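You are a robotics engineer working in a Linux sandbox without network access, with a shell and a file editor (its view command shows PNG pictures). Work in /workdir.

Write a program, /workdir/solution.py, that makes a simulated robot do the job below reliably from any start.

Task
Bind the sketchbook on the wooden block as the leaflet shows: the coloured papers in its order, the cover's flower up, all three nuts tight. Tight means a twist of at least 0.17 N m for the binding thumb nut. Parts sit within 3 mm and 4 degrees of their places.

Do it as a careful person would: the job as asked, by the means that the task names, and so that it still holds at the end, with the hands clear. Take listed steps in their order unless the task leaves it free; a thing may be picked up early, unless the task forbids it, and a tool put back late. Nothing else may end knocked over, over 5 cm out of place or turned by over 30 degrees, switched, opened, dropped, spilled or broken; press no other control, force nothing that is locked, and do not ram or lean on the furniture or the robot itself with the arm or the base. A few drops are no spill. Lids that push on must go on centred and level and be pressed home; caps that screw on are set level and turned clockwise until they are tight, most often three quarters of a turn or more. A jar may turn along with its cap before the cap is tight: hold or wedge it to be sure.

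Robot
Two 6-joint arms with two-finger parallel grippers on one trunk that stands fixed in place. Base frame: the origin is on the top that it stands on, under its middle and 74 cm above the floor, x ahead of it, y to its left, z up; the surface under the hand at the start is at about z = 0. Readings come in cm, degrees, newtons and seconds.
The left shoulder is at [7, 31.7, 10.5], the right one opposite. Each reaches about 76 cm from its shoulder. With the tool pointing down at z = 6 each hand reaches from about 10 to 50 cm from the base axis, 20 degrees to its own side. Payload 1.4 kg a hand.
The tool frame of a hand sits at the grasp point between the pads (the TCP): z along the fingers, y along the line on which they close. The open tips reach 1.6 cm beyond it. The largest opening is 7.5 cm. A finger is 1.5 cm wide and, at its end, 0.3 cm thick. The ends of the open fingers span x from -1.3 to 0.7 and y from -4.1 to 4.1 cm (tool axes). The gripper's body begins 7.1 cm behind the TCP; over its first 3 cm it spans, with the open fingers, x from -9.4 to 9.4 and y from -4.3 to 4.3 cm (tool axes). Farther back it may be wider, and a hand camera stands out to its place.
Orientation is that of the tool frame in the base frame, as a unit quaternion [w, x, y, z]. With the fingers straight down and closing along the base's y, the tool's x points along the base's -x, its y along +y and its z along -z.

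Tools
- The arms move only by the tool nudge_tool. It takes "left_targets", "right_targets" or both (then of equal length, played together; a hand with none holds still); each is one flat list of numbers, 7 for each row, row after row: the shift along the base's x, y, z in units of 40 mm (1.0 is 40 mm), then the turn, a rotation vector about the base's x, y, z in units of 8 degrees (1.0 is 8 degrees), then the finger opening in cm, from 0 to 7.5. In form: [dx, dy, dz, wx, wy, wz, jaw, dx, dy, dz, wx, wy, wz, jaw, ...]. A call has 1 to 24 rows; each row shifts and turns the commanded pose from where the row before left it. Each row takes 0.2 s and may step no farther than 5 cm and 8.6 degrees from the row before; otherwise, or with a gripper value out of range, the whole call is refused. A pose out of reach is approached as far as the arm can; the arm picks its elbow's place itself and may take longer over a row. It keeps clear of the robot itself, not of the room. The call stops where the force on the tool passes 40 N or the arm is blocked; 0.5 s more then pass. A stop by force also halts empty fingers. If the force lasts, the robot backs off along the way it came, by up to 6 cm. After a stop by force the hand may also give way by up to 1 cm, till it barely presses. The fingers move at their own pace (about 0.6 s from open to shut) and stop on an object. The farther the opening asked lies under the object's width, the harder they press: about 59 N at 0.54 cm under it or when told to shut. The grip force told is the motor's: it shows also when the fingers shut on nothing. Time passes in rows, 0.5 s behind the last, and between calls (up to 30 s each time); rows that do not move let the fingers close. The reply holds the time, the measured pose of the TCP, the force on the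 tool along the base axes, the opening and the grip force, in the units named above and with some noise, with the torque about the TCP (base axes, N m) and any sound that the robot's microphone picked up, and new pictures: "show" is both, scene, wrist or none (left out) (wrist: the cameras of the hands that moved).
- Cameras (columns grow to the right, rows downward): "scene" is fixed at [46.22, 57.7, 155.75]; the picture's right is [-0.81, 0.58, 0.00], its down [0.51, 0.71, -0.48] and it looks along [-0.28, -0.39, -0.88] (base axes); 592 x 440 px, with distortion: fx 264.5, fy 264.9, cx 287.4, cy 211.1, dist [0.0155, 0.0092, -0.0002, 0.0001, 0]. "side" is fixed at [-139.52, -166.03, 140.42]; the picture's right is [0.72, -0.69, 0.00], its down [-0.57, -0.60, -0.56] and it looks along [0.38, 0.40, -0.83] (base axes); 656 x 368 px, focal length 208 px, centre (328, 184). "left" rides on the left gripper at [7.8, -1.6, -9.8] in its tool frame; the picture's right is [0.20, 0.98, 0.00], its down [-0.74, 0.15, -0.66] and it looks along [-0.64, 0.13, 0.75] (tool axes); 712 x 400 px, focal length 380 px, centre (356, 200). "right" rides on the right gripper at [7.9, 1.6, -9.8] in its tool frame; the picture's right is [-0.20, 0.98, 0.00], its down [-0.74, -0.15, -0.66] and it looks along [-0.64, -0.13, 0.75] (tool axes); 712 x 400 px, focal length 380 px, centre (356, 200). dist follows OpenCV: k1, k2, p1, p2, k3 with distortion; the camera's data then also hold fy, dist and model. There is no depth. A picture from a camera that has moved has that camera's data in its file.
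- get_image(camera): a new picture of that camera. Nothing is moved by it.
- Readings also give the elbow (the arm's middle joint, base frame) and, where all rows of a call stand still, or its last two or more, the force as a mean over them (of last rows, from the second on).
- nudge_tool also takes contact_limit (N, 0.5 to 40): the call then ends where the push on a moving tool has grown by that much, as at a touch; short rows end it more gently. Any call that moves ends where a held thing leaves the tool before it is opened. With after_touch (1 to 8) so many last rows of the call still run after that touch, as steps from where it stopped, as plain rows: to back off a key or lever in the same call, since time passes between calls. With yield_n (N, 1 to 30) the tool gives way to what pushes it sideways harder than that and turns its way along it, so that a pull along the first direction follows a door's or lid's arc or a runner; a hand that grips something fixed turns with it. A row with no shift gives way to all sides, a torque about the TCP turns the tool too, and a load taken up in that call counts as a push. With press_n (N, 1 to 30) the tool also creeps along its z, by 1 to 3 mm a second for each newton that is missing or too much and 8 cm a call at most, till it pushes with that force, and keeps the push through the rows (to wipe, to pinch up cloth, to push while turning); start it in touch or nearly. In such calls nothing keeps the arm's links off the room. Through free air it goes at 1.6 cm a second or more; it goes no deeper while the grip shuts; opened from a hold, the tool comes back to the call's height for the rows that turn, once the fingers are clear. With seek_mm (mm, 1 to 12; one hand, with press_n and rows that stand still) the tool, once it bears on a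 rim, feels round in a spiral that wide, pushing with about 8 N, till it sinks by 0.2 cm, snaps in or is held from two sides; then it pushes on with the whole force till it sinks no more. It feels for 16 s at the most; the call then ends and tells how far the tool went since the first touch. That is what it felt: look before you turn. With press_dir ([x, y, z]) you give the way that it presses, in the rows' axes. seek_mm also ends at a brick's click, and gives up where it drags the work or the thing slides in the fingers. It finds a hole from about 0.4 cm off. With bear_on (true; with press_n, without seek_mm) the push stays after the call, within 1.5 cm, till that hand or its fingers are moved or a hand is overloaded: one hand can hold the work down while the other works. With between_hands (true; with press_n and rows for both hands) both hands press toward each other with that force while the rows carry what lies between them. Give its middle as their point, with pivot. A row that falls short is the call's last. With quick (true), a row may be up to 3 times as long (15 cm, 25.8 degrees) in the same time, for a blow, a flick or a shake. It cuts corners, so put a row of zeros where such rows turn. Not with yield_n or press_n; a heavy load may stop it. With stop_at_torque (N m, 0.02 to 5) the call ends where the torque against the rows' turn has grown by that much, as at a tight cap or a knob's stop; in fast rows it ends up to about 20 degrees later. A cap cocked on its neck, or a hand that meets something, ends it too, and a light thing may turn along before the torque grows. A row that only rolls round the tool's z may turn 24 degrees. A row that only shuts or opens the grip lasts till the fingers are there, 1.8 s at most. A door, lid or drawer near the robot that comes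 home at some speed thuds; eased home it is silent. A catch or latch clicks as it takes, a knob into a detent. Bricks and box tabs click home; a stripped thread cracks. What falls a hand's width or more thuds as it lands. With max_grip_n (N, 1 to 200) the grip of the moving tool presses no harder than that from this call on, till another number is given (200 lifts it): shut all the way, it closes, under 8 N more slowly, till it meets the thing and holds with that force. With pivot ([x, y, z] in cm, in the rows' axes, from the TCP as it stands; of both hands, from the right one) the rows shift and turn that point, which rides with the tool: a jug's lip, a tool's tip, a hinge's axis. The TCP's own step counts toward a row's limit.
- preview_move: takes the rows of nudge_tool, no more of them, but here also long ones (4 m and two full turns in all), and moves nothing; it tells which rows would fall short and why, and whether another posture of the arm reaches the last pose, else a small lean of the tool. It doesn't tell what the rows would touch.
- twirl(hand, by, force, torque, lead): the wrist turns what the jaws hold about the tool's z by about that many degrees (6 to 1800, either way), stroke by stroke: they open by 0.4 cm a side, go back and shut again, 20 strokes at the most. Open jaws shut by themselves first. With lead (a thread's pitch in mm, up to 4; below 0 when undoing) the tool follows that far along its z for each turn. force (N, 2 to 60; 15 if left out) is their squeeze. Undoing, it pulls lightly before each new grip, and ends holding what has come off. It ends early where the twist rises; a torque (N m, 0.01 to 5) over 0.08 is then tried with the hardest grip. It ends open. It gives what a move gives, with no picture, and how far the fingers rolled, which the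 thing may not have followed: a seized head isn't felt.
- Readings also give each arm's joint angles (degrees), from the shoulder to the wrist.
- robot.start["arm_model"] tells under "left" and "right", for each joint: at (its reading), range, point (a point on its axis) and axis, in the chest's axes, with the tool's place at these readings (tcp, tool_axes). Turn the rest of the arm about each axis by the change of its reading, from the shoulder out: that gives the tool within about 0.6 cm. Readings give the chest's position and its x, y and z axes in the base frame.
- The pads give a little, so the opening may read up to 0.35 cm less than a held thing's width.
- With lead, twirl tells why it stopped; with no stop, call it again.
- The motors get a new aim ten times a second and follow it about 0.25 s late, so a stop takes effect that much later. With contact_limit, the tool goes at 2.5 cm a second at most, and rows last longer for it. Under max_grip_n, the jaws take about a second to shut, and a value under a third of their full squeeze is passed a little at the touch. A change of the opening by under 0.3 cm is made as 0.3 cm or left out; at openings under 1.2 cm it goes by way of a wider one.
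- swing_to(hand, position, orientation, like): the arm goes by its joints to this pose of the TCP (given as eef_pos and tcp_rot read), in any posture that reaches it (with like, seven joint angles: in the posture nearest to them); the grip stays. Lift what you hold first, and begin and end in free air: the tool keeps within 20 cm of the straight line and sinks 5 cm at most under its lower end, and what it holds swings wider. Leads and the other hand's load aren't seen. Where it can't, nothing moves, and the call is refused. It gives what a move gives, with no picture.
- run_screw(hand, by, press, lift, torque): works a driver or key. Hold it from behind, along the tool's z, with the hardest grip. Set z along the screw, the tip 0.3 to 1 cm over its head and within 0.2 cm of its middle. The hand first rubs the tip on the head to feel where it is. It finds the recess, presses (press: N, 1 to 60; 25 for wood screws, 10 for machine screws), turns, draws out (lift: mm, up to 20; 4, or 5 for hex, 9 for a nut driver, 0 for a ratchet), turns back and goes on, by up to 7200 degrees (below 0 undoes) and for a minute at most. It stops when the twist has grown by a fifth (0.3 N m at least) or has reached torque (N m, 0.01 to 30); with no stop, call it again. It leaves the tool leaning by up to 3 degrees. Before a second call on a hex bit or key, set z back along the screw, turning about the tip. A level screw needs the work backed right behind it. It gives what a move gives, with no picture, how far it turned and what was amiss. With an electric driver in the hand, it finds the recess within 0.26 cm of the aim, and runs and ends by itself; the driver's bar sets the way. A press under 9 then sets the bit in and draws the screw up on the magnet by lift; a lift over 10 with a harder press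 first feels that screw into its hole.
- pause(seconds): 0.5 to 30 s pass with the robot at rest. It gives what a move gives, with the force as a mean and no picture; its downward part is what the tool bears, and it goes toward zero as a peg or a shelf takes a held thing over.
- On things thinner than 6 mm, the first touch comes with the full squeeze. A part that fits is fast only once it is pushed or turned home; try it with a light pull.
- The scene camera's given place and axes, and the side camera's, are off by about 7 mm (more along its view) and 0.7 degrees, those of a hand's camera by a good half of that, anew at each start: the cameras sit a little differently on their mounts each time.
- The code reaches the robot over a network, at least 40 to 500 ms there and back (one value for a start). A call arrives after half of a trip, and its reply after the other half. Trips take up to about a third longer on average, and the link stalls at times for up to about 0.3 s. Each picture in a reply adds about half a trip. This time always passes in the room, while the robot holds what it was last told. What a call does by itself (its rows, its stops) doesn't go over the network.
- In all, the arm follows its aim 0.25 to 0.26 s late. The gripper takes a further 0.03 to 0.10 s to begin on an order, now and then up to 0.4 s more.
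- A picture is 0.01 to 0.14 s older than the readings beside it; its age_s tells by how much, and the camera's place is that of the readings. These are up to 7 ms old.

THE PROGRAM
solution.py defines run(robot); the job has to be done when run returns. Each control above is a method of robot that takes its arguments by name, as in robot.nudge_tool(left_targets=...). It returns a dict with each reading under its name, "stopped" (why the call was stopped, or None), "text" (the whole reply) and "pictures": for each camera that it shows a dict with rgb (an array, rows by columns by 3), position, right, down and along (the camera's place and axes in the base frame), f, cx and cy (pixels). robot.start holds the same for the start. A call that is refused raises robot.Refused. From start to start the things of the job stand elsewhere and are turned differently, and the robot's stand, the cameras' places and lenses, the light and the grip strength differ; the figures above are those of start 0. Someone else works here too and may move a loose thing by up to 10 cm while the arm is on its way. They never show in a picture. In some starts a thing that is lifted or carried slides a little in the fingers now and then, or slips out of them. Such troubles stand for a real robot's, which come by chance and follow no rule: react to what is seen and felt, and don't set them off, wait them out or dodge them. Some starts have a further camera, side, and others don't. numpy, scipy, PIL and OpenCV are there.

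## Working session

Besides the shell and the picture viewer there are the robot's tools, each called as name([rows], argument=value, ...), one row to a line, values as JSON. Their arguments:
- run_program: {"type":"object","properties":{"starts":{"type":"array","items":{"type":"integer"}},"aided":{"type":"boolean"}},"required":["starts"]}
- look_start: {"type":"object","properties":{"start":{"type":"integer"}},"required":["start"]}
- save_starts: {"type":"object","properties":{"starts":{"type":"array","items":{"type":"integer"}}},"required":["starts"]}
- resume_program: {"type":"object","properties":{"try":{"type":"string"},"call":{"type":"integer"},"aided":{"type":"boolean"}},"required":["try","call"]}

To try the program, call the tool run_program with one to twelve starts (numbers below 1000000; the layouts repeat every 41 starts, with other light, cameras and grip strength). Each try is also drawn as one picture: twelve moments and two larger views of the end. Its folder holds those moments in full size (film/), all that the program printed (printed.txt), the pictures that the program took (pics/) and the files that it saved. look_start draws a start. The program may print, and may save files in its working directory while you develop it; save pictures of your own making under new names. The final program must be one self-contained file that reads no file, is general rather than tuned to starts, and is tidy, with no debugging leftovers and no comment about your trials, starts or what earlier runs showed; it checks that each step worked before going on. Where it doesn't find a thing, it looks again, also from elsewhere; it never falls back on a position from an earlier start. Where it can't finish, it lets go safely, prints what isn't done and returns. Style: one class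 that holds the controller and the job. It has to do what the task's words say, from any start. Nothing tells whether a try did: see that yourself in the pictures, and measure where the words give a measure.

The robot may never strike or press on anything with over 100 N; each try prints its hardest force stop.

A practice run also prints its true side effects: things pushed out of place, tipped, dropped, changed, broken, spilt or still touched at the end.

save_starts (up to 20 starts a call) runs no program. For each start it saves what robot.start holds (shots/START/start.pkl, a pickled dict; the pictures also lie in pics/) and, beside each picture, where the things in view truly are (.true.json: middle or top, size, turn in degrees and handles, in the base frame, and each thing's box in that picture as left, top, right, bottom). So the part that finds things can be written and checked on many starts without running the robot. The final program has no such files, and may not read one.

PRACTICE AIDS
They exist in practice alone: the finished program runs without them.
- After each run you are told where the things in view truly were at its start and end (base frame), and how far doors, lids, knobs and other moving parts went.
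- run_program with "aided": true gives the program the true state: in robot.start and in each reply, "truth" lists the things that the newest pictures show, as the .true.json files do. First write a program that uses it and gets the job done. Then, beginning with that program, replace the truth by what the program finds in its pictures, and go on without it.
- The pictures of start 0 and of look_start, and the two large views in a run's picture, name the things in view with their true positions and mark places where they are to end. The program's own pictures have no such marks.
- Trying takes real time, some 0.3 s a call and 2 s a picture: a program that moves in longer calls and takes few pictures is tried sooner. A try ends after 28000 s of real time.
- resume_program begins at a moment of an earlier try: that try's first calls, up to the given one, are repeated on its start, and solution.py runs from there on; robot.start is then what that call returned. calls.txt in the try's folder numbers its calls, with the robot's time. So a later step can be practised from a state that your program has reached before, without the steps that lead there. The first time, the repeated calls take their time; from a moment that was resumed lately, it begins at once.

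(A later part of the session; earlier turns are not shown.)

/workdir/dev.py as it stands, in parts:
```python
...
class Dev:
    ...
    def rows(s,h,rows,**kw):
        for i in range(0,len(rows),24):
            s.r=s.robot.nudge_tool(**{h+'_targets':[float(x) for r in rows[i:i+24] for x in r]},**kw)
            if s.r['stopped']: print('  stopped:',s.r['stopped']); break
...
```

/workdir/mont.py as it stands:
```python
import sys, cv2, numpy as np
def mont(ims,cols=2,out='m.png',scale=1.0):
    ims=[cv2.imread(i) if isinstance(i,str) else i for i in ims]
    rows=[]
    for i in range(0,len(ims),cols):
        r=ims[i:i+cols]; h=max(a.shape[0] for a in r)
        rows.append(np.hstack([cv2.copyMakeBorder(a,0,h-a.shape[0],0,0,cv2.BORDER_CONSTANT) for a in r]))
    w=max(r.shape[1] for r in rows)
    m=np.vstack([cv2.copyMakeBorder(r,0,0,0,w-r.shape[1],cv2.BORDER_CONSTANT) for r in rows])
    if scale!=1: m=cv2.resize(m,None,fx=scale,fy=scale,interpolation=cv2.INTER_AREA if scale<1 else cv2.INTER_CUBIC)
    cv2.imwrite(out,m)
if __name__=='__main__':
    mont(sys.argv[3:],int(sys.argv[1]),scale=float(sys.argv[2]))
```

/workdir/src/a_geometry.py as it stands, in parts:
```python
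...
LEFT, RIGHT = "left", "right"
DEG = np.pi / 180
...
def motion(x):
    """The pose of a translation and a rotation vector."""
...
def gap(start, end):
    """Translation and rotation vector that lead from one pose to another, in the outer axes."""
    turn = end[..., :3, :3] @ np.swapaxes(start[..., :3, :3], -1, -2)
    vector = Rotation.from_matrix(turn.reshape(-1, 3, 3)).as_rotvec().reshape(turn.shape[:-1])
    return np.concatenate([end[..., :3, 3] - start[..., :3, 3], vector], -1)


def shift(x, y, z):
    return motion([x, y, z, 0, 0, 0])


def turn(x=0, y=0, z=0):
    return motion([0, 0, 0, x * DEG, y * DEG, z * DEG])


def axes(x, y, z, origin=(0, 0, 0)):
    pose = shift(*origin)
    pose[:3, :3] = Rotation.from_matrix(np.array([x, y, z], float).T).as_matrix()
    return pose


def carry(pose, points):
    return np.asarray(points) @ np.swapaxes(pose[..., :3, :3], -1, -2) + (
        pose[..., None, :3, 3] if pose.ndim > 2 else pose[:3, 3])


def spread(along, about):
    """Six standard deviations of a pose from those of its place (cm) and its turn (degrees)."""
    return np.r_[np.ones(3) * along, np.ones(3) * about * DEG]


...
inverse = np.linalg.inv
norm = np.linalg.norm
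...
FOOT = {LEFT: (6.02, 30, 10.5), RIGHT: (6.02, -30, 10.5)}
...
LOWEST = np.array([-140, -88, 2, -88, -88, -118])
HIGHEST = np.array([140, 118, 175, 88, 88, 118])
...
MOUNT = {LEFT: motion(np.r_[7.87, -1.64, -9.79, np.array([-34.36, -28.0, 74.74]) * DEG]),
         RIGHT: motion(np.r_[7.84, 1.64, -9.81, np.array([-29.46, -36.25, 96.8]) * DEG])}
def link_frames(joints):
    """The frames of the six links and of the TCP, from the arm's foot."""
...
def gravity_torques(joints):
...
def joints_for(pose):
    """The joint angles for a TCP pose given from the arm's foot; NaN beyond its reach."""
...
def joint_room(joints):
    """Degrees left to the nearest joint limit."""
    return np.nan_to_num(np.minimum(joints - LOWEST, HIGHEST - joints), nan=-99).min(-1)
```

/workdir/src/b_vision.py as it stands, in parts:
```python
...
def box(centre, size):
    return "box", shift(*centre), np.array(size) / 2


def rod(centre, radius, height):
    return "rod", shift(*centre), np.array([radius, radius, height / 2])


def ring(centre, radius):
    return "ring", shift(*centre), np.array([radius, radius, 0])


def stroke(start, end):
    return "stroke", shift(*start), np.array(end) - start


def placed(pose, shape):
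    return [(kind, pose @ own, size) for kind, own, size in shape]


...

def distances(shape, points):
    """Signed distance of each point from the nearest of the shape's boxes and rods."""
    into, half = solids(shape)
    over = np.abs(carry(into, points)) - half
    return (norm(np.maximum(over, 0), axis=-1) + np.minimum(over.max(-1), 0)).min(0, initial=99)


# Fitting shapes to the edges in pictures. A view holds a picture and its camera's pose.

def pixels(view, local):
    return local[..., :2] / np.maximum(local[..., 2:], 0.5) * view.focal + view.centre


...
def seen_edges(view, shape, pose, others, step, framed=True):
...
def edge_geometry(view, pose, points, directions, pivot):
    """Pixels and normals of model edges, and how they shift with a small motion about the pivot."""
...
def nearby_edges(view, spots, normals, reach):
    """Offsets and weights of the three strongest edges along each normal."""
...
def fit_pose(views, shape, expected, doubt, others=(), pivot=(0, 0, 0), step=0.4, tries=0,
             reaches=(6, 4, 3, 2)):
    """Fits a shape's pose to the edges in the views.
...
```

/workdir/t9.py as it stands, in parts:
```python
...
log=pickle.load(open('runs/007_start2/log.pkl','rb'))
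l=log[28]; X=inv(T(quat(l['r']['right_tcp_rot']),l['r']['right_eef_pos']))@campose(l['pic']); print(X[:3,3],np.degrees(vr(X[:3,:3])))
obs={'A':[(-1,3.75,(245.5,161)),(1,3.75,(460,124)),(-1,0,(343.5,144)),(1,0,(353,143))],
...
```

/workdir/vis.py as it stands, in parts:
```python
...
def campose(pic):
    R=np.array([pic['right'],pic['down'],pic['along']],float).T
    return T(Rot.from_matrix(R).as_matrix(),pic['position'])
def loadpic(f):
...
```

View /workdir/m.png

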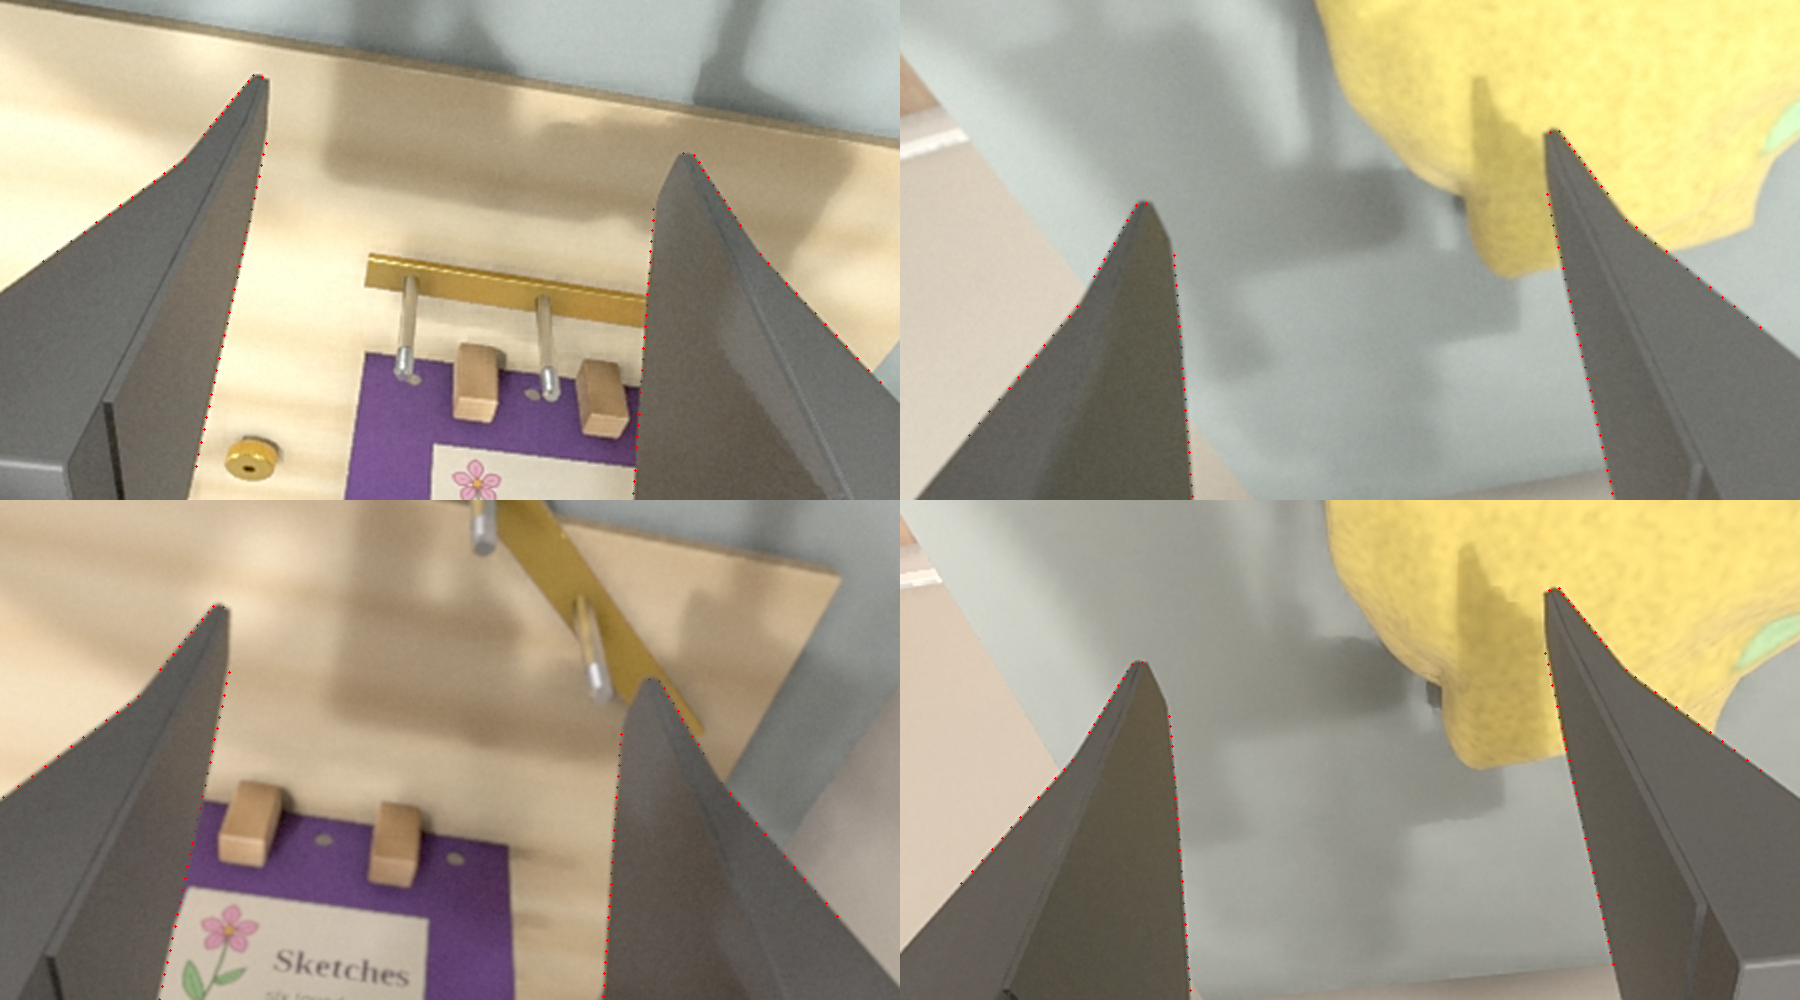

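```bash
cd /workdir/src && cat > c_world.py <<'E'
# The hands, in their tool frames.

FINGER_EDGES = np.array([[[0.60, 0.25, 1.50], [0.58, 0.64, -0.60]], [[0.60, 0.69, -1.12], [0.60, 1.78, -3.72]],
                         [[-0.65, -0.04, 1.39], [-4.65, 0.19, -3.02]], [[0.46, 0.01, 1.57], [0.51, 0.20, 1.61]]])
FINGER_SECTIONS = np.array([[1.6, -0.65, 0.62, 0.25], [-0.8, -2.6, 0.62, 0.68], [-4.8, -6.4, 0.7, 2.3],
                            [-6.5, -9.0, 1.1, 2.5]])  # z, x from, x to, thickness
FINGERTIP = 1.6
WIDEST = 7.5


def finger_edges(opening):
    return [stroke(*((edge + [0, opening / 2, 0]) * [1, side, 1])) for side in (-1, 1) for edge in FINGER_EDGES]


def hand_hulls(opening):
    """Convex pieces that together cover the hand in its own camera."""
    hulls = [np.array([(x, y, z) for x in (-3, 1.1) for y in (-4.6, 4.6) for z in (-6.3, -8)])]
    for side in (-1, 1):
        for pair in zip(FINGER_SECTIONS, FINGER_SECTIONS[1:]):
            hulls.append(np.array([(x, side * (opening / 2 + y), z)
                                   for z, back, front, thick in pair for x in (back, front) for y in (0, thick)]))
    return hulls


def hand_balls(hand, opening):
    """Balls (centre, radius) that stand for the hand in clearance checks."""
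    balls = [(*MOUNT[hand][:3, 3] * t + [0, 0, -10.6 + 9.79 * t], radius)
             for t, radius in ((0.3, 1), (0.5, 1), (0.7, 1), (1, 2))]
    balls += [(x, y, -8.7, 1.7) for x in (-7.8, -5.4, -3, -0.6) for y in (-2.8, 0, 2.8)]
    balls += [(-4.41, 0, -12, 3.2), (-4.41, 0, -16, 4)]
    for z in (1.45, 0.7, 0, -0.8, -1.7, -2.7, -3.8, -5, -6.2):
        back, front, thick = (np.interp(-z, -FINGER_SECTIONS[:, 0], FINGER_SECTIONS[:, k]) for k in (1, 2, 3))
        for x in np.linspace(back + thick / 2, front - thick / 2, int((front - back) / 1.5) + 2):
            balls += [(x, side * (opening + thick) / 2, z, thick / 2) for side in (-1, 1)]
    return np.array(balls)


def shape_balls(shape):
    balls = []
    for kind, pose, size in shape:
        if kind in ("box", "rod"):
            grid = np.meshgrid(*[np.linspace(-half, half, int(half) + 1) if half >= 1 else [0] for half in size])
            balls += [(*point, max(size.min(), 0.3)) for point in carry(pose, np.stack(grid, -1).reshape(-1, 3))]
    return np.array(balls)


ARM_BALLS = ([(1, (0, 0, z), 4.5) for z in (0, 7, 14, 20, 26.4)]
             + [(2, (-6, 0, z), 3.5) for z in (5, 10, 15, 20)] + [(3, (0, 0, z), 3.8) for z in (0, 4)])


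# The binding kit. Each loose part has its origin at its middle and its row of holes or posts along y.

BOARD_TOP, BLOCK_TOP = 0.9, 5.9
PITCH = 5.2
POSTS = (0, -PITCH, PITCH)
HOLE_RADIUS = 0.36
GROOVE_X, GROOVE_DEPTH = 2.7, 0.3
BAR_THICK, POST_TOP = 0.3, 4.95
SHEET_WIDTH, SHEET_LENGTH, SHEET_HOLES = 11.8, 14.8, 4.8
STRIP_THICK = 0.5
NUT_RADIUS, NUT_HEIGHT = 1.2, 1.2
RACK_Y, RACK_X = 25.5, (-7.2, -3.2, 0.8, 4.8)
STRIP_REST = shift(-15.5, -27, 2.15)
SLOTS = {"blue paper": (0, -1), "back cover": (1, -1), "brown paper": (2, -1), "yellow paper": (3, -1),
         "front cover": (0, 1), "green paper": (1, 1), "white paper": (2, 1), "pink paper": (3, 1)}
ORDER = ("back cover", "white paper", "yellow paper", "pink paper", "blue paper", "green paper", "brown paper",
         "front cover")


def thickness(sheet):
    return 0.3 if "cover" in sheet else 0.5


def slot_pose(place, side):
    """A sheet upright in the rack, holes down."""
    return axes((0, 0, -1), (0, -side, 0), (-side, 0, 0),
                (RACK_X[place], side * RACK_Y, BOARD_TOP + SHEET_WIDTH / 2))


def sheet_shape(thick):
    return [box((0, 0, 0), (SHEET_WIDTH, SHEET_LENGTH, thick))]


def holes(x, thick):
    return [ring((x, y, thick / 2), HOLE_RADIUS) for y in POSTS]


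def board_shape():
    shape = [box((-6, 0, BOARD_TOP / 2), (30, 80, BOARD_TOP))]
    for side in (-1, 1):
        shape += [box((-4.85, side * 6.8, 1.4), (0.6, 2.8, 1)), box((0, side * 9.5, 1.4), (3.2, 0.9, 1)),
                  box((-15.5, -27 + side * 2.75, 1.4), (5, 1, 1))]
    for name, (place, side) in SLOTS.items():
        shape += [box((RACK_X[place] + a * (thickness(name) / 2 + 0.72), side * RACK_Y + b * 2.7, 2.4), (1.25, 1.5, 3))
                  for a in (-1, 1) for b in (-1, 1)]
    return shape


GROOVE_CORNERS = [np.array([GROOVE_X + a * 0.84, b * 7.05, BLOCK_TOP]) for a, b in ((1, 1), (1, -1), (-1, -1), (-1, 1))]
BLOCK = [box((0, 0, 3.4), (9, 18, 5))] + [stroke(GROOVE_CORNERS[k - 1], GROOVE_CORNERS[k]) for k in range(4)]
BAR = [box((0, 0, 0), (1.6, 14, BAR_THICK))] + [
    rod((0, y, (POST_TOP + 0.05) / 2), 0.3, POST_TOP - 0.25) for y in POSTS]
STRIP = [box((0, 0, 0), (2.2, SHEET_LENGTH, STRIP_THICK))] + holes(0, STRIP_THICK)
NUT = [rod((0, 0, 0), NUT_RADIUS, NUT_HEIGHT), ring((0, 0, NUT_HEIGHT / 2), 0.3)]
SEAT = shift(GROOVE_X, 0, BLOCK_TOP - GROOVE_DEPTH + BAR_THICK / 2)

# The table, the space of the leaflet behind the board and the clutter beside the board.
KEEP_OUT = [box((0, 0, -10), (300, 300, 20)), box((0, -62, 4), (60, 40, 8))] + placed(
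    shift(10.5, 3, 0) @ turn(y=19), [box((5, 0, 14), (10, 62, 30))])


E
cat > d_control.py <<'E'
class Binder:
    """Drives both arms by sight and does the job."""

    class Failed(Exception):
        """A step could not be done."""

    def __init__(self, robot):
        self.robot = robot
        self.state = robot.start
        self.opening = {hand: WIDEST for hand in FOOT}
        self.nominal = {hand: inverse(self.reading(hand)) @ self.picture_pose(robot.start["pictures"][hand])
                        for hand in FOOT}
        # Per arm: its foot in the work frame, joint offsets, joint give per N m, and its camera's mount.
        self.prior = {hand: np.r_[np.add(FOOT[hand], (-38, -36, 0)), np.zeros(9), 0, 0.03, 0.03, 0.7, 0.6, 0.6,
                                  np.zeros(6)] for hand in FOOT}
        self.doubt = {hand: np.r_[5, 5, 0.7, np.array([1.2, 1.2, 3]) * DEG, 0.01, [2.5] * 5,
                                  0.01, 0.15, 0.15, 0.6, 0.6, 0.8, 0.25, 0.25, 0.5, [0.3 * DEG] * 3] for hand in FOOT}
        self.model = {hand: self.prior[hand].copy() for hand in FOOT}
        self.covariance = {hand: np.diag(self.doubt[hand] ** 2) for hand in FOOT}
        self.trim = {hand: np.eye(4) for hand in FOOT}
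        self.sightings = {hand: [] for hand in FOOT}
        self.mounts = {hand: [] for hand in FOOT}
        self.shapes = {"board": board_shape(), "block": BLOCK, "bar": BAR, "strip": STRIP}
        self.poses = {"board": np.eye(4), "block": np.eye(4), "strip": STRIP_REST}
        for name, slot in SLOTS.items():
            self.shapes[name] = sheet_shape(thickness(name))
            self.poses[name] = slot_pose(*slot)
        self.held = {}
        self.random = np.random.default_rng(0)

    # Where the arms are.

    def reading(self, hand):
        """The TCP's pose as the motors tell it, from the arm's foot."""
        w, x, y, z = self.state[hand + "_tcp_rot"]
        return motion(np.r_[np.subtract(self.state[hand + "_eef_pos"], FOOT[hand]),
                            Rotation.from_quat([x, y, z, w]).as_rotvec()])

    @staticmethod
    def picture_pose(picture):
        return axes(picture["right"], picture["down"], picture["along"], picture["position"])

    def joints(self, hand):
        return joints_for(self.reading(hand))

    @staticmethod
    def true_links(model, joints):
        return motion(model[:6]) @ link_frames(joints + model[6:12] + model[12:18] * gravity_torques(joints))

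    def true_camera(self, hand, model, joints):
        return self.true_links(model, joints)[..., 6, :, :] @ MOUNT[hand] @ motion(model[18:])

    def tool(self, hand):
        """The TCP's true pose in the work frame."""
        return self.trim[hand] @ self.true_links(self.model[hand], self.joints(hand))[6]

    def solve(self, hand, pose):
        """The joint readings at which the TCP truly has this pose."""
        model = self.model[hand]
        true = joints_for(inverse(self.trim[hand] @ motion(model[:6])) @ pose)
        if np.isnan(true).any():
            return true
        rough = true - model[6:12] - model[12:18] * gravity_torques(true)
        return true - model[6:12] - model[12:18] * gravity_torques(rough)

    def calibrate(self, hand):
        """Refits the arm's model to all its sightings of the board and of its own fingers."""
        joints, cameras, weights = (np.array(part) for part in zip(*self.sightings[hand]))

        def misses(model):
            errors = (weights @ gap(self.true_camera(hand, model, joints), cameras)[..., None])[..., 0]
            errors /= (1 + (errors ** 2).sum(1, keepdims=True) / 20) ** 0.25
            return np.concatenate([errors.ravel(), (model - self.prior[hand]) / self.doubt[hand]]
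                                  + [weight @ (model[18:] - mount) for mount, weight in self.mounts[hand]])

        result = least_squares(misses, self.model[hand], x_scale=self.doubt[hand], max_nfev=8)
        self.model[hand] = result.x
        self.covariance[hand] = inverse(result.jac.T @ result.jac)

    # What is where.

    def pose_of(self, name):
        for hand, (held, in_hand) in self.held.items():
            if held == name:
                return self.tool(hand) @ in_hand
        return self.poses[name]

    def scene(self, without=()):
        names = list(self.poses) + [name for name, _ in self.held.values()]
        return [part for name in dict.fromkeys(names) if name not in without
                for part in placed(self.pose_of(name), self.shapes[name])]

    def balls(self, hand, joints, opening, load):
        """Centres and radii of the balls that cover an arm, its hand and a load, for rows of joint angles."""
        links = self.trim[hand] @ self.true_links(self.model[hand], joints)
        on_hand = hand_balls(hand, opening)
        if load:
            on_hand = np.vstack([on_hand, shape_balls(placed(load[1], self.shapes[load[0]]))])
        centres = [carry(links[:, link], [place]) for link, place, _ in ARM_BALLS]
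        return (np.concatenate(centres + [carry(links[:, 6], on_hand[:, :3])], 1),
                np.r_[[radius for _, _, radius in ARM_BALLS], on_hand[:, 3]])

    def clearance(self, hand, joints, opening=None, load=None, without=()):
        """For rows of joint angles, the least distance of the arm from the things and from the other arm."""
        other = RIGHT if hand == LEFT else LEFT
        centres, radii = self.balls(hand, joints, self.opening[hand] if opening is None else opening, load)
        things = self.scene(tuple(without) + ((load[0],) if load else ())) + KEEP_OUT
        theirs, their_radii = self.balls(other, self.joints(other)[None], self.opening[other], None)
        least = []
        for points in centres:
            apart = norm(points[:, None] - theirs[0], axis=-1) - their_radii
            least.append((np.minimum(distances(things, points), apart.min(1)) - radii).min())
        return np.array(least)

    # Looking.

    def snap(self, hand):
        """A view from a hand's camera, placed by the arm's model."""
        picture = self.robot.get_image(camera=hand)["pictures"][hand]
        read = shift(*-np.array(FOOT[hand])) @ self.picture_pose(picture) @ inverse(MOUNT[hand])
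        view = SimpleNamespace(
            hand=hand, joints=joints_for(read), rgb=picture["rgb"], focal=picture["f"], distances=None,
            centre=np.array([picture["cx"], picture["cy"]]) - 0.5, opening=self.state[hand + "_width"],
            log=cv2.GaussianBlur(np.log(picture["rgb"].astype(np.float32) + 25), (0, 0), 0.6))
        view.camera = self.trim[hand] @ self.true_camera(hand, self.model[hand], view.joints)
        self.mask_hands(view)
        return view

    def mask_hands(self, view):
        hand, other = view.hand, RIGHT if view.hand == LEFT else LEFT
        covered = np.zeros(view.rgb.shape[:2], np.uint8)
        into = inverse(MOUNT[hand] @ motion(self.model[hand][18:]))
        for hull in hand_hulls(view.opening):
            cv2.fillConvexPoly(covered, cv2.convexHull(np.int32(pixels(view, carry(into, hull)))), 1)
        centres, radii = self.balls(other, self.joints(other)[None], self.opening[other], None)
        for centre, radius in zip(carry(inverse(view.camera), centres[0]), radii):
            if centre[2] > max(radius, 0.5 * norm(centre)):
                size = (radius + 0.5) * view.focal * norm(centre) / centre[2] ** 2
                cv2.circle(covered, tuple(int(k) for k in pixels(view, centre)), int(size), 1, -1)
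        covered[[0, -1]] = covered[:, [0, -1]] = 1
        view.free = 1 - cv2.dilate(covered, np.ones((7, 7), np.uint8))
        view.distances = None

    def sight_fingers(self, view):
        """Finds the camera's mount from the outline of the open fingers."""
        mount = MOUNT[view.hand]
        own = SimpleNamespace(**{**vars(view), "camera": mount, "distances": None,
                                 "free": np.pad(np.ones_like(view.free)[5:-5, 5:-5], 5)})
        fit = fit_pose([own], finger_edges(view.opening), np.eye(4), np.r_[0.4, 0.3, 0.45, [0.3 * DEG] * 3],
                       pivot=mount[:3, 3], step=0.15, tries=3000)
        if fit.share > 0.88:
            to_camera = np.kron(np.eye(2), mount[:3, :3].T)
            weight = self.weight(to_camera @ fit.information @ to_camera.T, spread(0.03, 0.05))
            self.mounts[view.hand].append((gap(np.eye(4), inverse(mount) @ inverse(fit.pose) @ mount), weight))
            self.model[view.hand][18:] = np.median([seen for seen, _ in self.mounts[view.hand]], 0)
            self.mask_hands(view)

    @staticmethod
    def weight(information, floor):
        """Whitening matrix of a fit's pose, with allowance for model errors."""
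        covariance = 9 * inverse(information + np.diag(spread(20, 50) ** -2)) + np.diag(floor ** 2)
        return inverse(np.linalg.cholesky(covariance))

    def locate(self, view):
        """Finds the view's camera from the edges of the board and its things, and learns from it."""
        hand, model = view.hand, self.model[view.hand]
        camera = self.true_camera(hand, model, view.joints)
        nudged = [self.true_camera(hand, model + step, view.joints) for step in np.diag(self.doubt[hand] * 1e-3)]
        slopes = gap(camera, np.array(nudged)).T / (self.doubt[hand] * 1e-3)
        doubt = 1.5 * slopes @ self.covariance[hand] @ slopes.T + np.diag(spread(0.12, 0.25) ** 2)
        carried = [name for name, _ in self.held.values()]
        fixed = self.scene(carried)
        in_front = [part for name in carried for part in placed(self.pose_of(name), self.shapes[name])]
        view.camera = camera
        vague = np.sqrt(np.trace(doubt[:3, :3]) + 900 * np.trace(doubt[3:, 3:]))
        for widen, tries in ((1, 0), (3, 4000))[int(vague > 0.5):] if vague < 1.5 else ((1, 40000),):
            fit = fit_pose([view], fixed, np.eye(4), widen * doubt, in_front, camera[:3, 3], 0.5, tries,
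                           (12, 8, 5, 3, 2) if tries else (6, 4, 3, 2))
            view.located = fit.share > 0.72 and fit.matched > 60
            if view.located:
                view.camera = inverse(fit.pose) @ camera
                kept = [seen for seen in self.sightings[hand] if np.abs(seen[0] - view.joints).max() > 3]
                weight = self.weight(fit.information, spread(0.07, 0.15))
                self.sightings[hand] = kept + [(view.joints, view.camera, weight)]
                self.calibrate(hand)
                break
        self.trim[hand] = view.camera @ inverse(self.true_camera(hand, self.model[hand], view.joints))
        return fit

    def look(self, hand):
        view = self.snap(hand)
        if len(self.mounts[hand]) < 4 and view.opening > WIDEST - 0.2:
            self.sight_fingers(view)
        self.locate(view)
        return view

    def sight(self, views, name, doubt, shape=None, expected=None, tries=0, step=0.25):
        """Fits one thing's pose near where it is expected."""
        return fit_pose(views, shape or self.shapes[name], self.pose_of(name) if expected is None else expected,
                        doubt, self.scene([name]), step=step, tries=tries)

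    # Moving.

    def play(self, hand, steps, **options):
        """Sends rows of shifts and turns; tells whether all of them ran."""
        for first in range(0, len(steps), 24):
            rows = [np.r_[step[:3] / 4, step[3:] / DEG / 8, self.opening[hand]] for step in steps[first:first + 24]]
            self.state = self.robot.nudge_tool(**{hand + "_targets": np.concatenate(rows).tolist()}, **options)
            if self.state["stopped"]:
                return False
        return True

    def step(self, hand, change, pace=1.5, **options):
        """Moves by a shift and a rotation vector, at pace cm a row."""
        count = int(max(norm(change[:3]) / pace, norm(change[3:]) / DEG / min(4 * pace, 7))) + 1
        return self.play(hand, [change / count] * count, **options)

    def way_to(self, hand, pose):
        joints = self.solve(hand, pose)
        if np.isnan(joints).any():
            raise self.Failed("a pose is out of reach")
        return gap(self.reading(hand), link_frames(joints)[6])

    def line(self, hand, pose, pace=1.5, within=0.12, **options):
        """Goes straight to a pose, then makes up for the sag until it is within so many cm."""
        if not self.step(hand, self.way_to(hand, pose), pace, **options):
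            return False
        for _ in range(3):
            rest = self.way_to(hand, pose)
            if norm(rest[:3]) < within and norm(rest[3:]) < 3.5 * within * DEG:
                break
            self.step(hand, rest, pace)
        return True

    def route(self, hand, goal, margin=2.0):
        """Corners of a clear path in joint space."""
        start, load = self.joints(hand), self.held.get(hand)
        ends = self.clearance(hand, np.array([start, goal]), load=load) - 0.25

        def clear(a, b):
            count = int(np.abs(b - a).max() / 2.5) + 2
            along = self.random.permutation(np.linspace(a, b, count))
            for joints in np.array_split(along, count // 6 + 1):
                away = np.abs(joints[:, None] - [start, goal]).max(-1)
                if (self.clearance(hand, joints, load=load) < np.minimum(margin, (ends + away / 12).min(1))).any():
                    return False
            return True

        if clear(start, goal):
            return [start, goal]
        reached = {0: [start], 1: [goal]}
        for attempt in range(300):
            middle = start + (goal - start) * self.random.uniform(0, 1) + [0, -10, -5, 0, 0, 0]
            via = np.clip(middle + self.random.normal(0, 8 + attempt / 8, 6), LOWEST + 5, HIGHEST - 5)
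            if self.clearance(hand, via[None], load=load)[0] < margin:
                continue
            sides = [side for side in reached if clear(reached[side][0], via)]
            if len(sides) == 2:
                return [start, via, goal]
            for side in sides:
                for other in reached[1 - side][1:][-3:]:
                    if clear(via, other):
                        return [start, other, via, goal] if side else [start, via, other, goal]
                reached[side].append(via)
        raise self.Failed("no clear way for the %s arm" % hand)

    def swing(self, hand, goal, pace=3.5):
        """Goes round everything to these joint angles."""
        self.trim[hand] = np.eye(4)
        corners, steps = self.route(hand, np.array(goal, float)), []
        for a, b in zip(corners, corners[1:]):
            fine = link_frames(np.linspace(a, b, 21))[:, 6]
            moves = gap(fine[:-1], fine[1:])
            count = int(20 * max(norm(moves[:, :3], axis=1).max() / pace,
                                 norm(moves[:, 3:], axis=1).max() / DEG / (2 * pace))) + 1
            tools = link_frames(np.linspace(a, b, count + 1))[:, 6]
            steps += list(gap(tools[:-1], tools[1:]))
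        return self.play(hand, steps)

    def travel(self, hand, pose, pace=3.5, within=0.3):
        """Goes round everything to this pose."""
        self.trim[hand] = np.eye(4)
        goal = self.solve(hand, pose)
        if joint_room(goal) < 0:
            raise self.Failed("a pose is out of reach")
        if not self.swing(hand, goal, pace):
            return False
        rest = self.way_to(hand, pose)
        return norm(rest[:3]) < within and norm(rest[3:]) < 3.5 * within * DEG or self.line(hand, pose, within=within)

    def jaws(self, hand, opening, **options):
        """Sets the opening and gives the one that was reached."""
        self.opening[hand] = opening
        self.play(hand, [np.zeros(6)] * 2, **options)
        return self.state[hand + "_width"]

E
cat > e_job.py <<'E'
    # The job.

    def survey(self):
        """Finds the board and calibrates both arms on it."""
        for hand in (LEFT, RIGHT):
            self.step(hand, np.array([0, 0, 4.0, 0, 0, 0]) if hand == LEFT else np.array([0, 0, 2.0, 0, 0, 0]))


def run(robot):
    Binder(robot).work()
E
cat > /workdir/build.sh <<'E'
cd /workdir && cat src/a_geometry.py src/b_vision.py src/c_world.py src/d_control.py src/e_job.py > job.py
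E
sh /workdir/build.sh; cd /workdir; cat > devtools.py <<'E'
import job, numpy as np, cv2
from job import *
np.set_printoptions(precision=2,suppress=True,linewidth=170)
def f6(x): return '[%s | %s]'%(' '.join('%.2f'%v for v in x[:3]),' '.join('%.2f'%v for v in x[3:]/DEG))
def overlay(view,shape,pose=np.eye(4),others=(),s=1,step=.4,im=None,mask=True):
    if im is None:
        im=(255*(view.rgb[:,:,::-1]/255.)**.75).astype(np.uint8)
        if mask: im[view.free==0]=im[view.free==0]*[1,.75,.75]+[0,0,0]
        im=cv2.resize(im,None,fx=s,fy=s,interpolation=cv2.INTER_CUBIC)
    P,D=seen_edges(view,shape,pose,list(others),step)
    if len(P):
        u,n,_=edge_geometry(view,pose,P,D,np.zeros(3)); o,w=nearby_edges(view,u,n,2); g=((np.abs(o)<1)&(w>.2)).any(1)
        for p,k in zip(u,g): cv2.circle(im,(int((p[0]+.5)*s),int((p[1]+.5)*s)),1 if s>1 else 1,(0,255,0) if k else (0,0,255),-1)
    return im
class Fake:
    def __init__(s,start): s.start=start; s.pic=None
    def get_image(s,camera): return {'pictures':{camera:s.pic}}
E
cat > f2.py <<'E'
import sys,pickle,time
from devtools import *
from mont import mont
k=sys.argv[1]
log=pickle.load(open(f'runs/007_start{k}/log.pkl','rb')); rb=Fake(pickle.load(open(f'shots/{k}/start.pkl','rb'))); b=Binder(rb); ims=[]
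order=[2,1,3,0]+list(range(4,19))+[21,20,19]+list(range(22,len(log)))
for i in order:
    l=log[i]; h=l['cam']; b.state=l['r']; rb.pic=l['pic']; b.trim[h]=np.eye(4); t=time.time()
    if h==RIGHT and not b.sightings[h]:
        b.prior[h][:6]=gap(np.eye(4),motion(b.model[LEFT][:6])@shift(0,-60,0)); b.prior[h][2:5]=10.5,0,0; b.model[h]=b.prior[h].copy(); b.doubt[h][:2]=2; b.covariance[h]=np.diag(b.doubt[h]**2)
    v=b.snap(h)
    if len(b.mounts[h])<4: b.sight_fingers(v)
    c=v.camera; f=b.locate(v)
    print(i,h,'%.2f %4d'%(f.share,f.matched),v.located,f6(gap(c,v.camera)),'%.1fs'%(time.time()-t))
    ims.append(overlay(v,b.scene()))
for h in FOOT: print(b.model[h][:6]/spread(1,1),b.model[h][6:18],f6(b.model[h][18:]),[f6(m) for m,_ in b.mounts[h]])
mont(ims[:4]+ims[11:15]+ims[19:],3,scale=.8)
E
python f2.py 2
```

```text
2 left 0.80  845 True [-2.85 1.82 0.14 | -0.42 1.01 -1.19] 2.7s
1 left 0.80  799 True [-0.20 -0.18 -0.00 | -0.34 -0.07 -0.14] 0.7s
3 left 0.84  897 True [-0.05 -0.23 -0.09 | 0.16 0.02 -0.27] 0.7s
0 left 0.89  850 True [0.03 0.02 -0.10 | -0.26 0.00 0.02] 0.4s
4 left 0.86  380 True [-0.28 -0.27 -0.07 | 0.33 -0.34 -0.03] 0.2s
5 left 0.83  912 True [0.04 0.14 -0.17 | -0.66 0.05 -0.01] 0.7s
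6 left 0.91  347 True [0.06 -0.07 0.08 | -0.03 -0.07 -0.16] 0.5s
7 left 0.83  835 True [-0.24 0.05 -0.03 | 0.07 -0.23 0.25] 0.2s
8 left 0.84  613 True [-0.03 -0.17 -0.06 | 0.41 0.04 -0.02] 0.2s
9 left 0.83  693 True [-0.04 -0.10 0.05 | 0.11 -0.02 -0.02] 0.2s
10 left 0.87  933 True [-0.01 -0.05 0.03 | 0.08 0.01 0.02] 0.2s
11 left 0.91  504 True [-0.11 0.03 -0.05 | 0.05 -0.28 0.04] 0.2s
12 left 0.88  637 True [0.00 0.02 -0.08 | 0.11 -0.19 0.22] 0.2s
13 left 0.89  324 True [-0.10 0.05 -0.06 | 0.03 -0.14 0.21] 0.2s
14 left 0.92  304 True [-0.05 0.03 -0.15 | 0.06 -0.10 0.15] 0.2s
15 left 0.75  350 True [0.06 -0.07 0.01 | -0.26 0.27 -0.13] 0.2s
16 left 0.79  429 True [0.13 -0.22 -0.05 | -0.05 -0.10 -0.15] 0.2s
17 left 0.94  558 True [-0.03 0.05 -0.07 | 0.10 -0.08 0.27] 0.2s
18 left 0.74  421 True [-0.01 0.07 0.00 | 0.11 -0.17 0.14] 0.2s
21 right 0.89  636 True [-2.42 -0.13 0.42 | 2.70 -3.48 1.43] 2.6s
20 right 0.97  737 True [-0.08 -0.14 0.16 | 0.16 0.05 -0.08] 0.7s
19 right 0.96  789 True [0.00 0.10 -0.02 | -0.07 0.07 -0.01] 0.7s
22 right 0.87 1404 True [0.02 -0.04 -0.04 | -0.04 0.12 -0.09] 0.8s
23 right 0.89 1002 True [-0.12 0.03 -0.00 | -0.11 -0.04 0.22] 0.2s
24 right 0.90  693 True [-0.06 -0.02 -0.00 | -0.01 0.12 0.24] 0.2s
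25 right 0.80  843 True [0.16 -0.05 -0.05 | 0.11 0.07 -0.00] 0.2s
26 right 0.92  524 True [0.09 0.08 0.03 | -0.03 0.04 -0.18] 0.2s
27 right 0.88  190 True [-0.08 -0.38 -0.02 | 0.35 0.09 0.49] 0.2s
28 right 0.79  139 True [-0.30 0.14 0.15 | 0.00 0.20 -0.03] 0.2s
29 left 0.88  592 True [0.04 -0.07 -0.08 | 0.03 -0.07 -0.12] 0.2s
30 left 0.83  667 True [-0.01 0.03 0.00 | -0.10 -0.03 -0.19] 0.2s
[-34.02  -4.02  10.31   0.08  -1.15  -0.09] [-0.    0.5  -0.1   2.09  0.13  1.34  0.    0.03  0.05  0.65  0.76  0.7 ] [0.12 -0.09 -0.07 | -0.00 0.50 0.25] ['[0.21 -0.05 -0.05 | 0.18 0.15 0.31]', '[0.31 -0.02 -0.08 | 0.25 -0.24 0.44]', '[0.23 -0.05 -0.05 | 0.16 0.07 0.35]', '[0.21 -0.05 -0.05 | 0.15 0.19 0.34]']
[-36.03 -63.84  10.51  -0.39  -0.56   0.05] [ 0.   -0.21 -0.39 -2.03 -0.26 -2.08 -0.    0.05  0.07  0.26  0.67  0.51] [0.06 0.28 -0.65 | -0.04 0.32 0.12] ['[0.04 0.28 -0.64 | -0.08 0.35 0.08]', '[-0.05 0.27 -0.66 | -0.13 0.72 -0.03]', '[0.01 0.31 -0.64 | 0.03 0.50 0.14]', '[-0.01 0.29 -0.64 | -0.00 0.56 0.10]']
```

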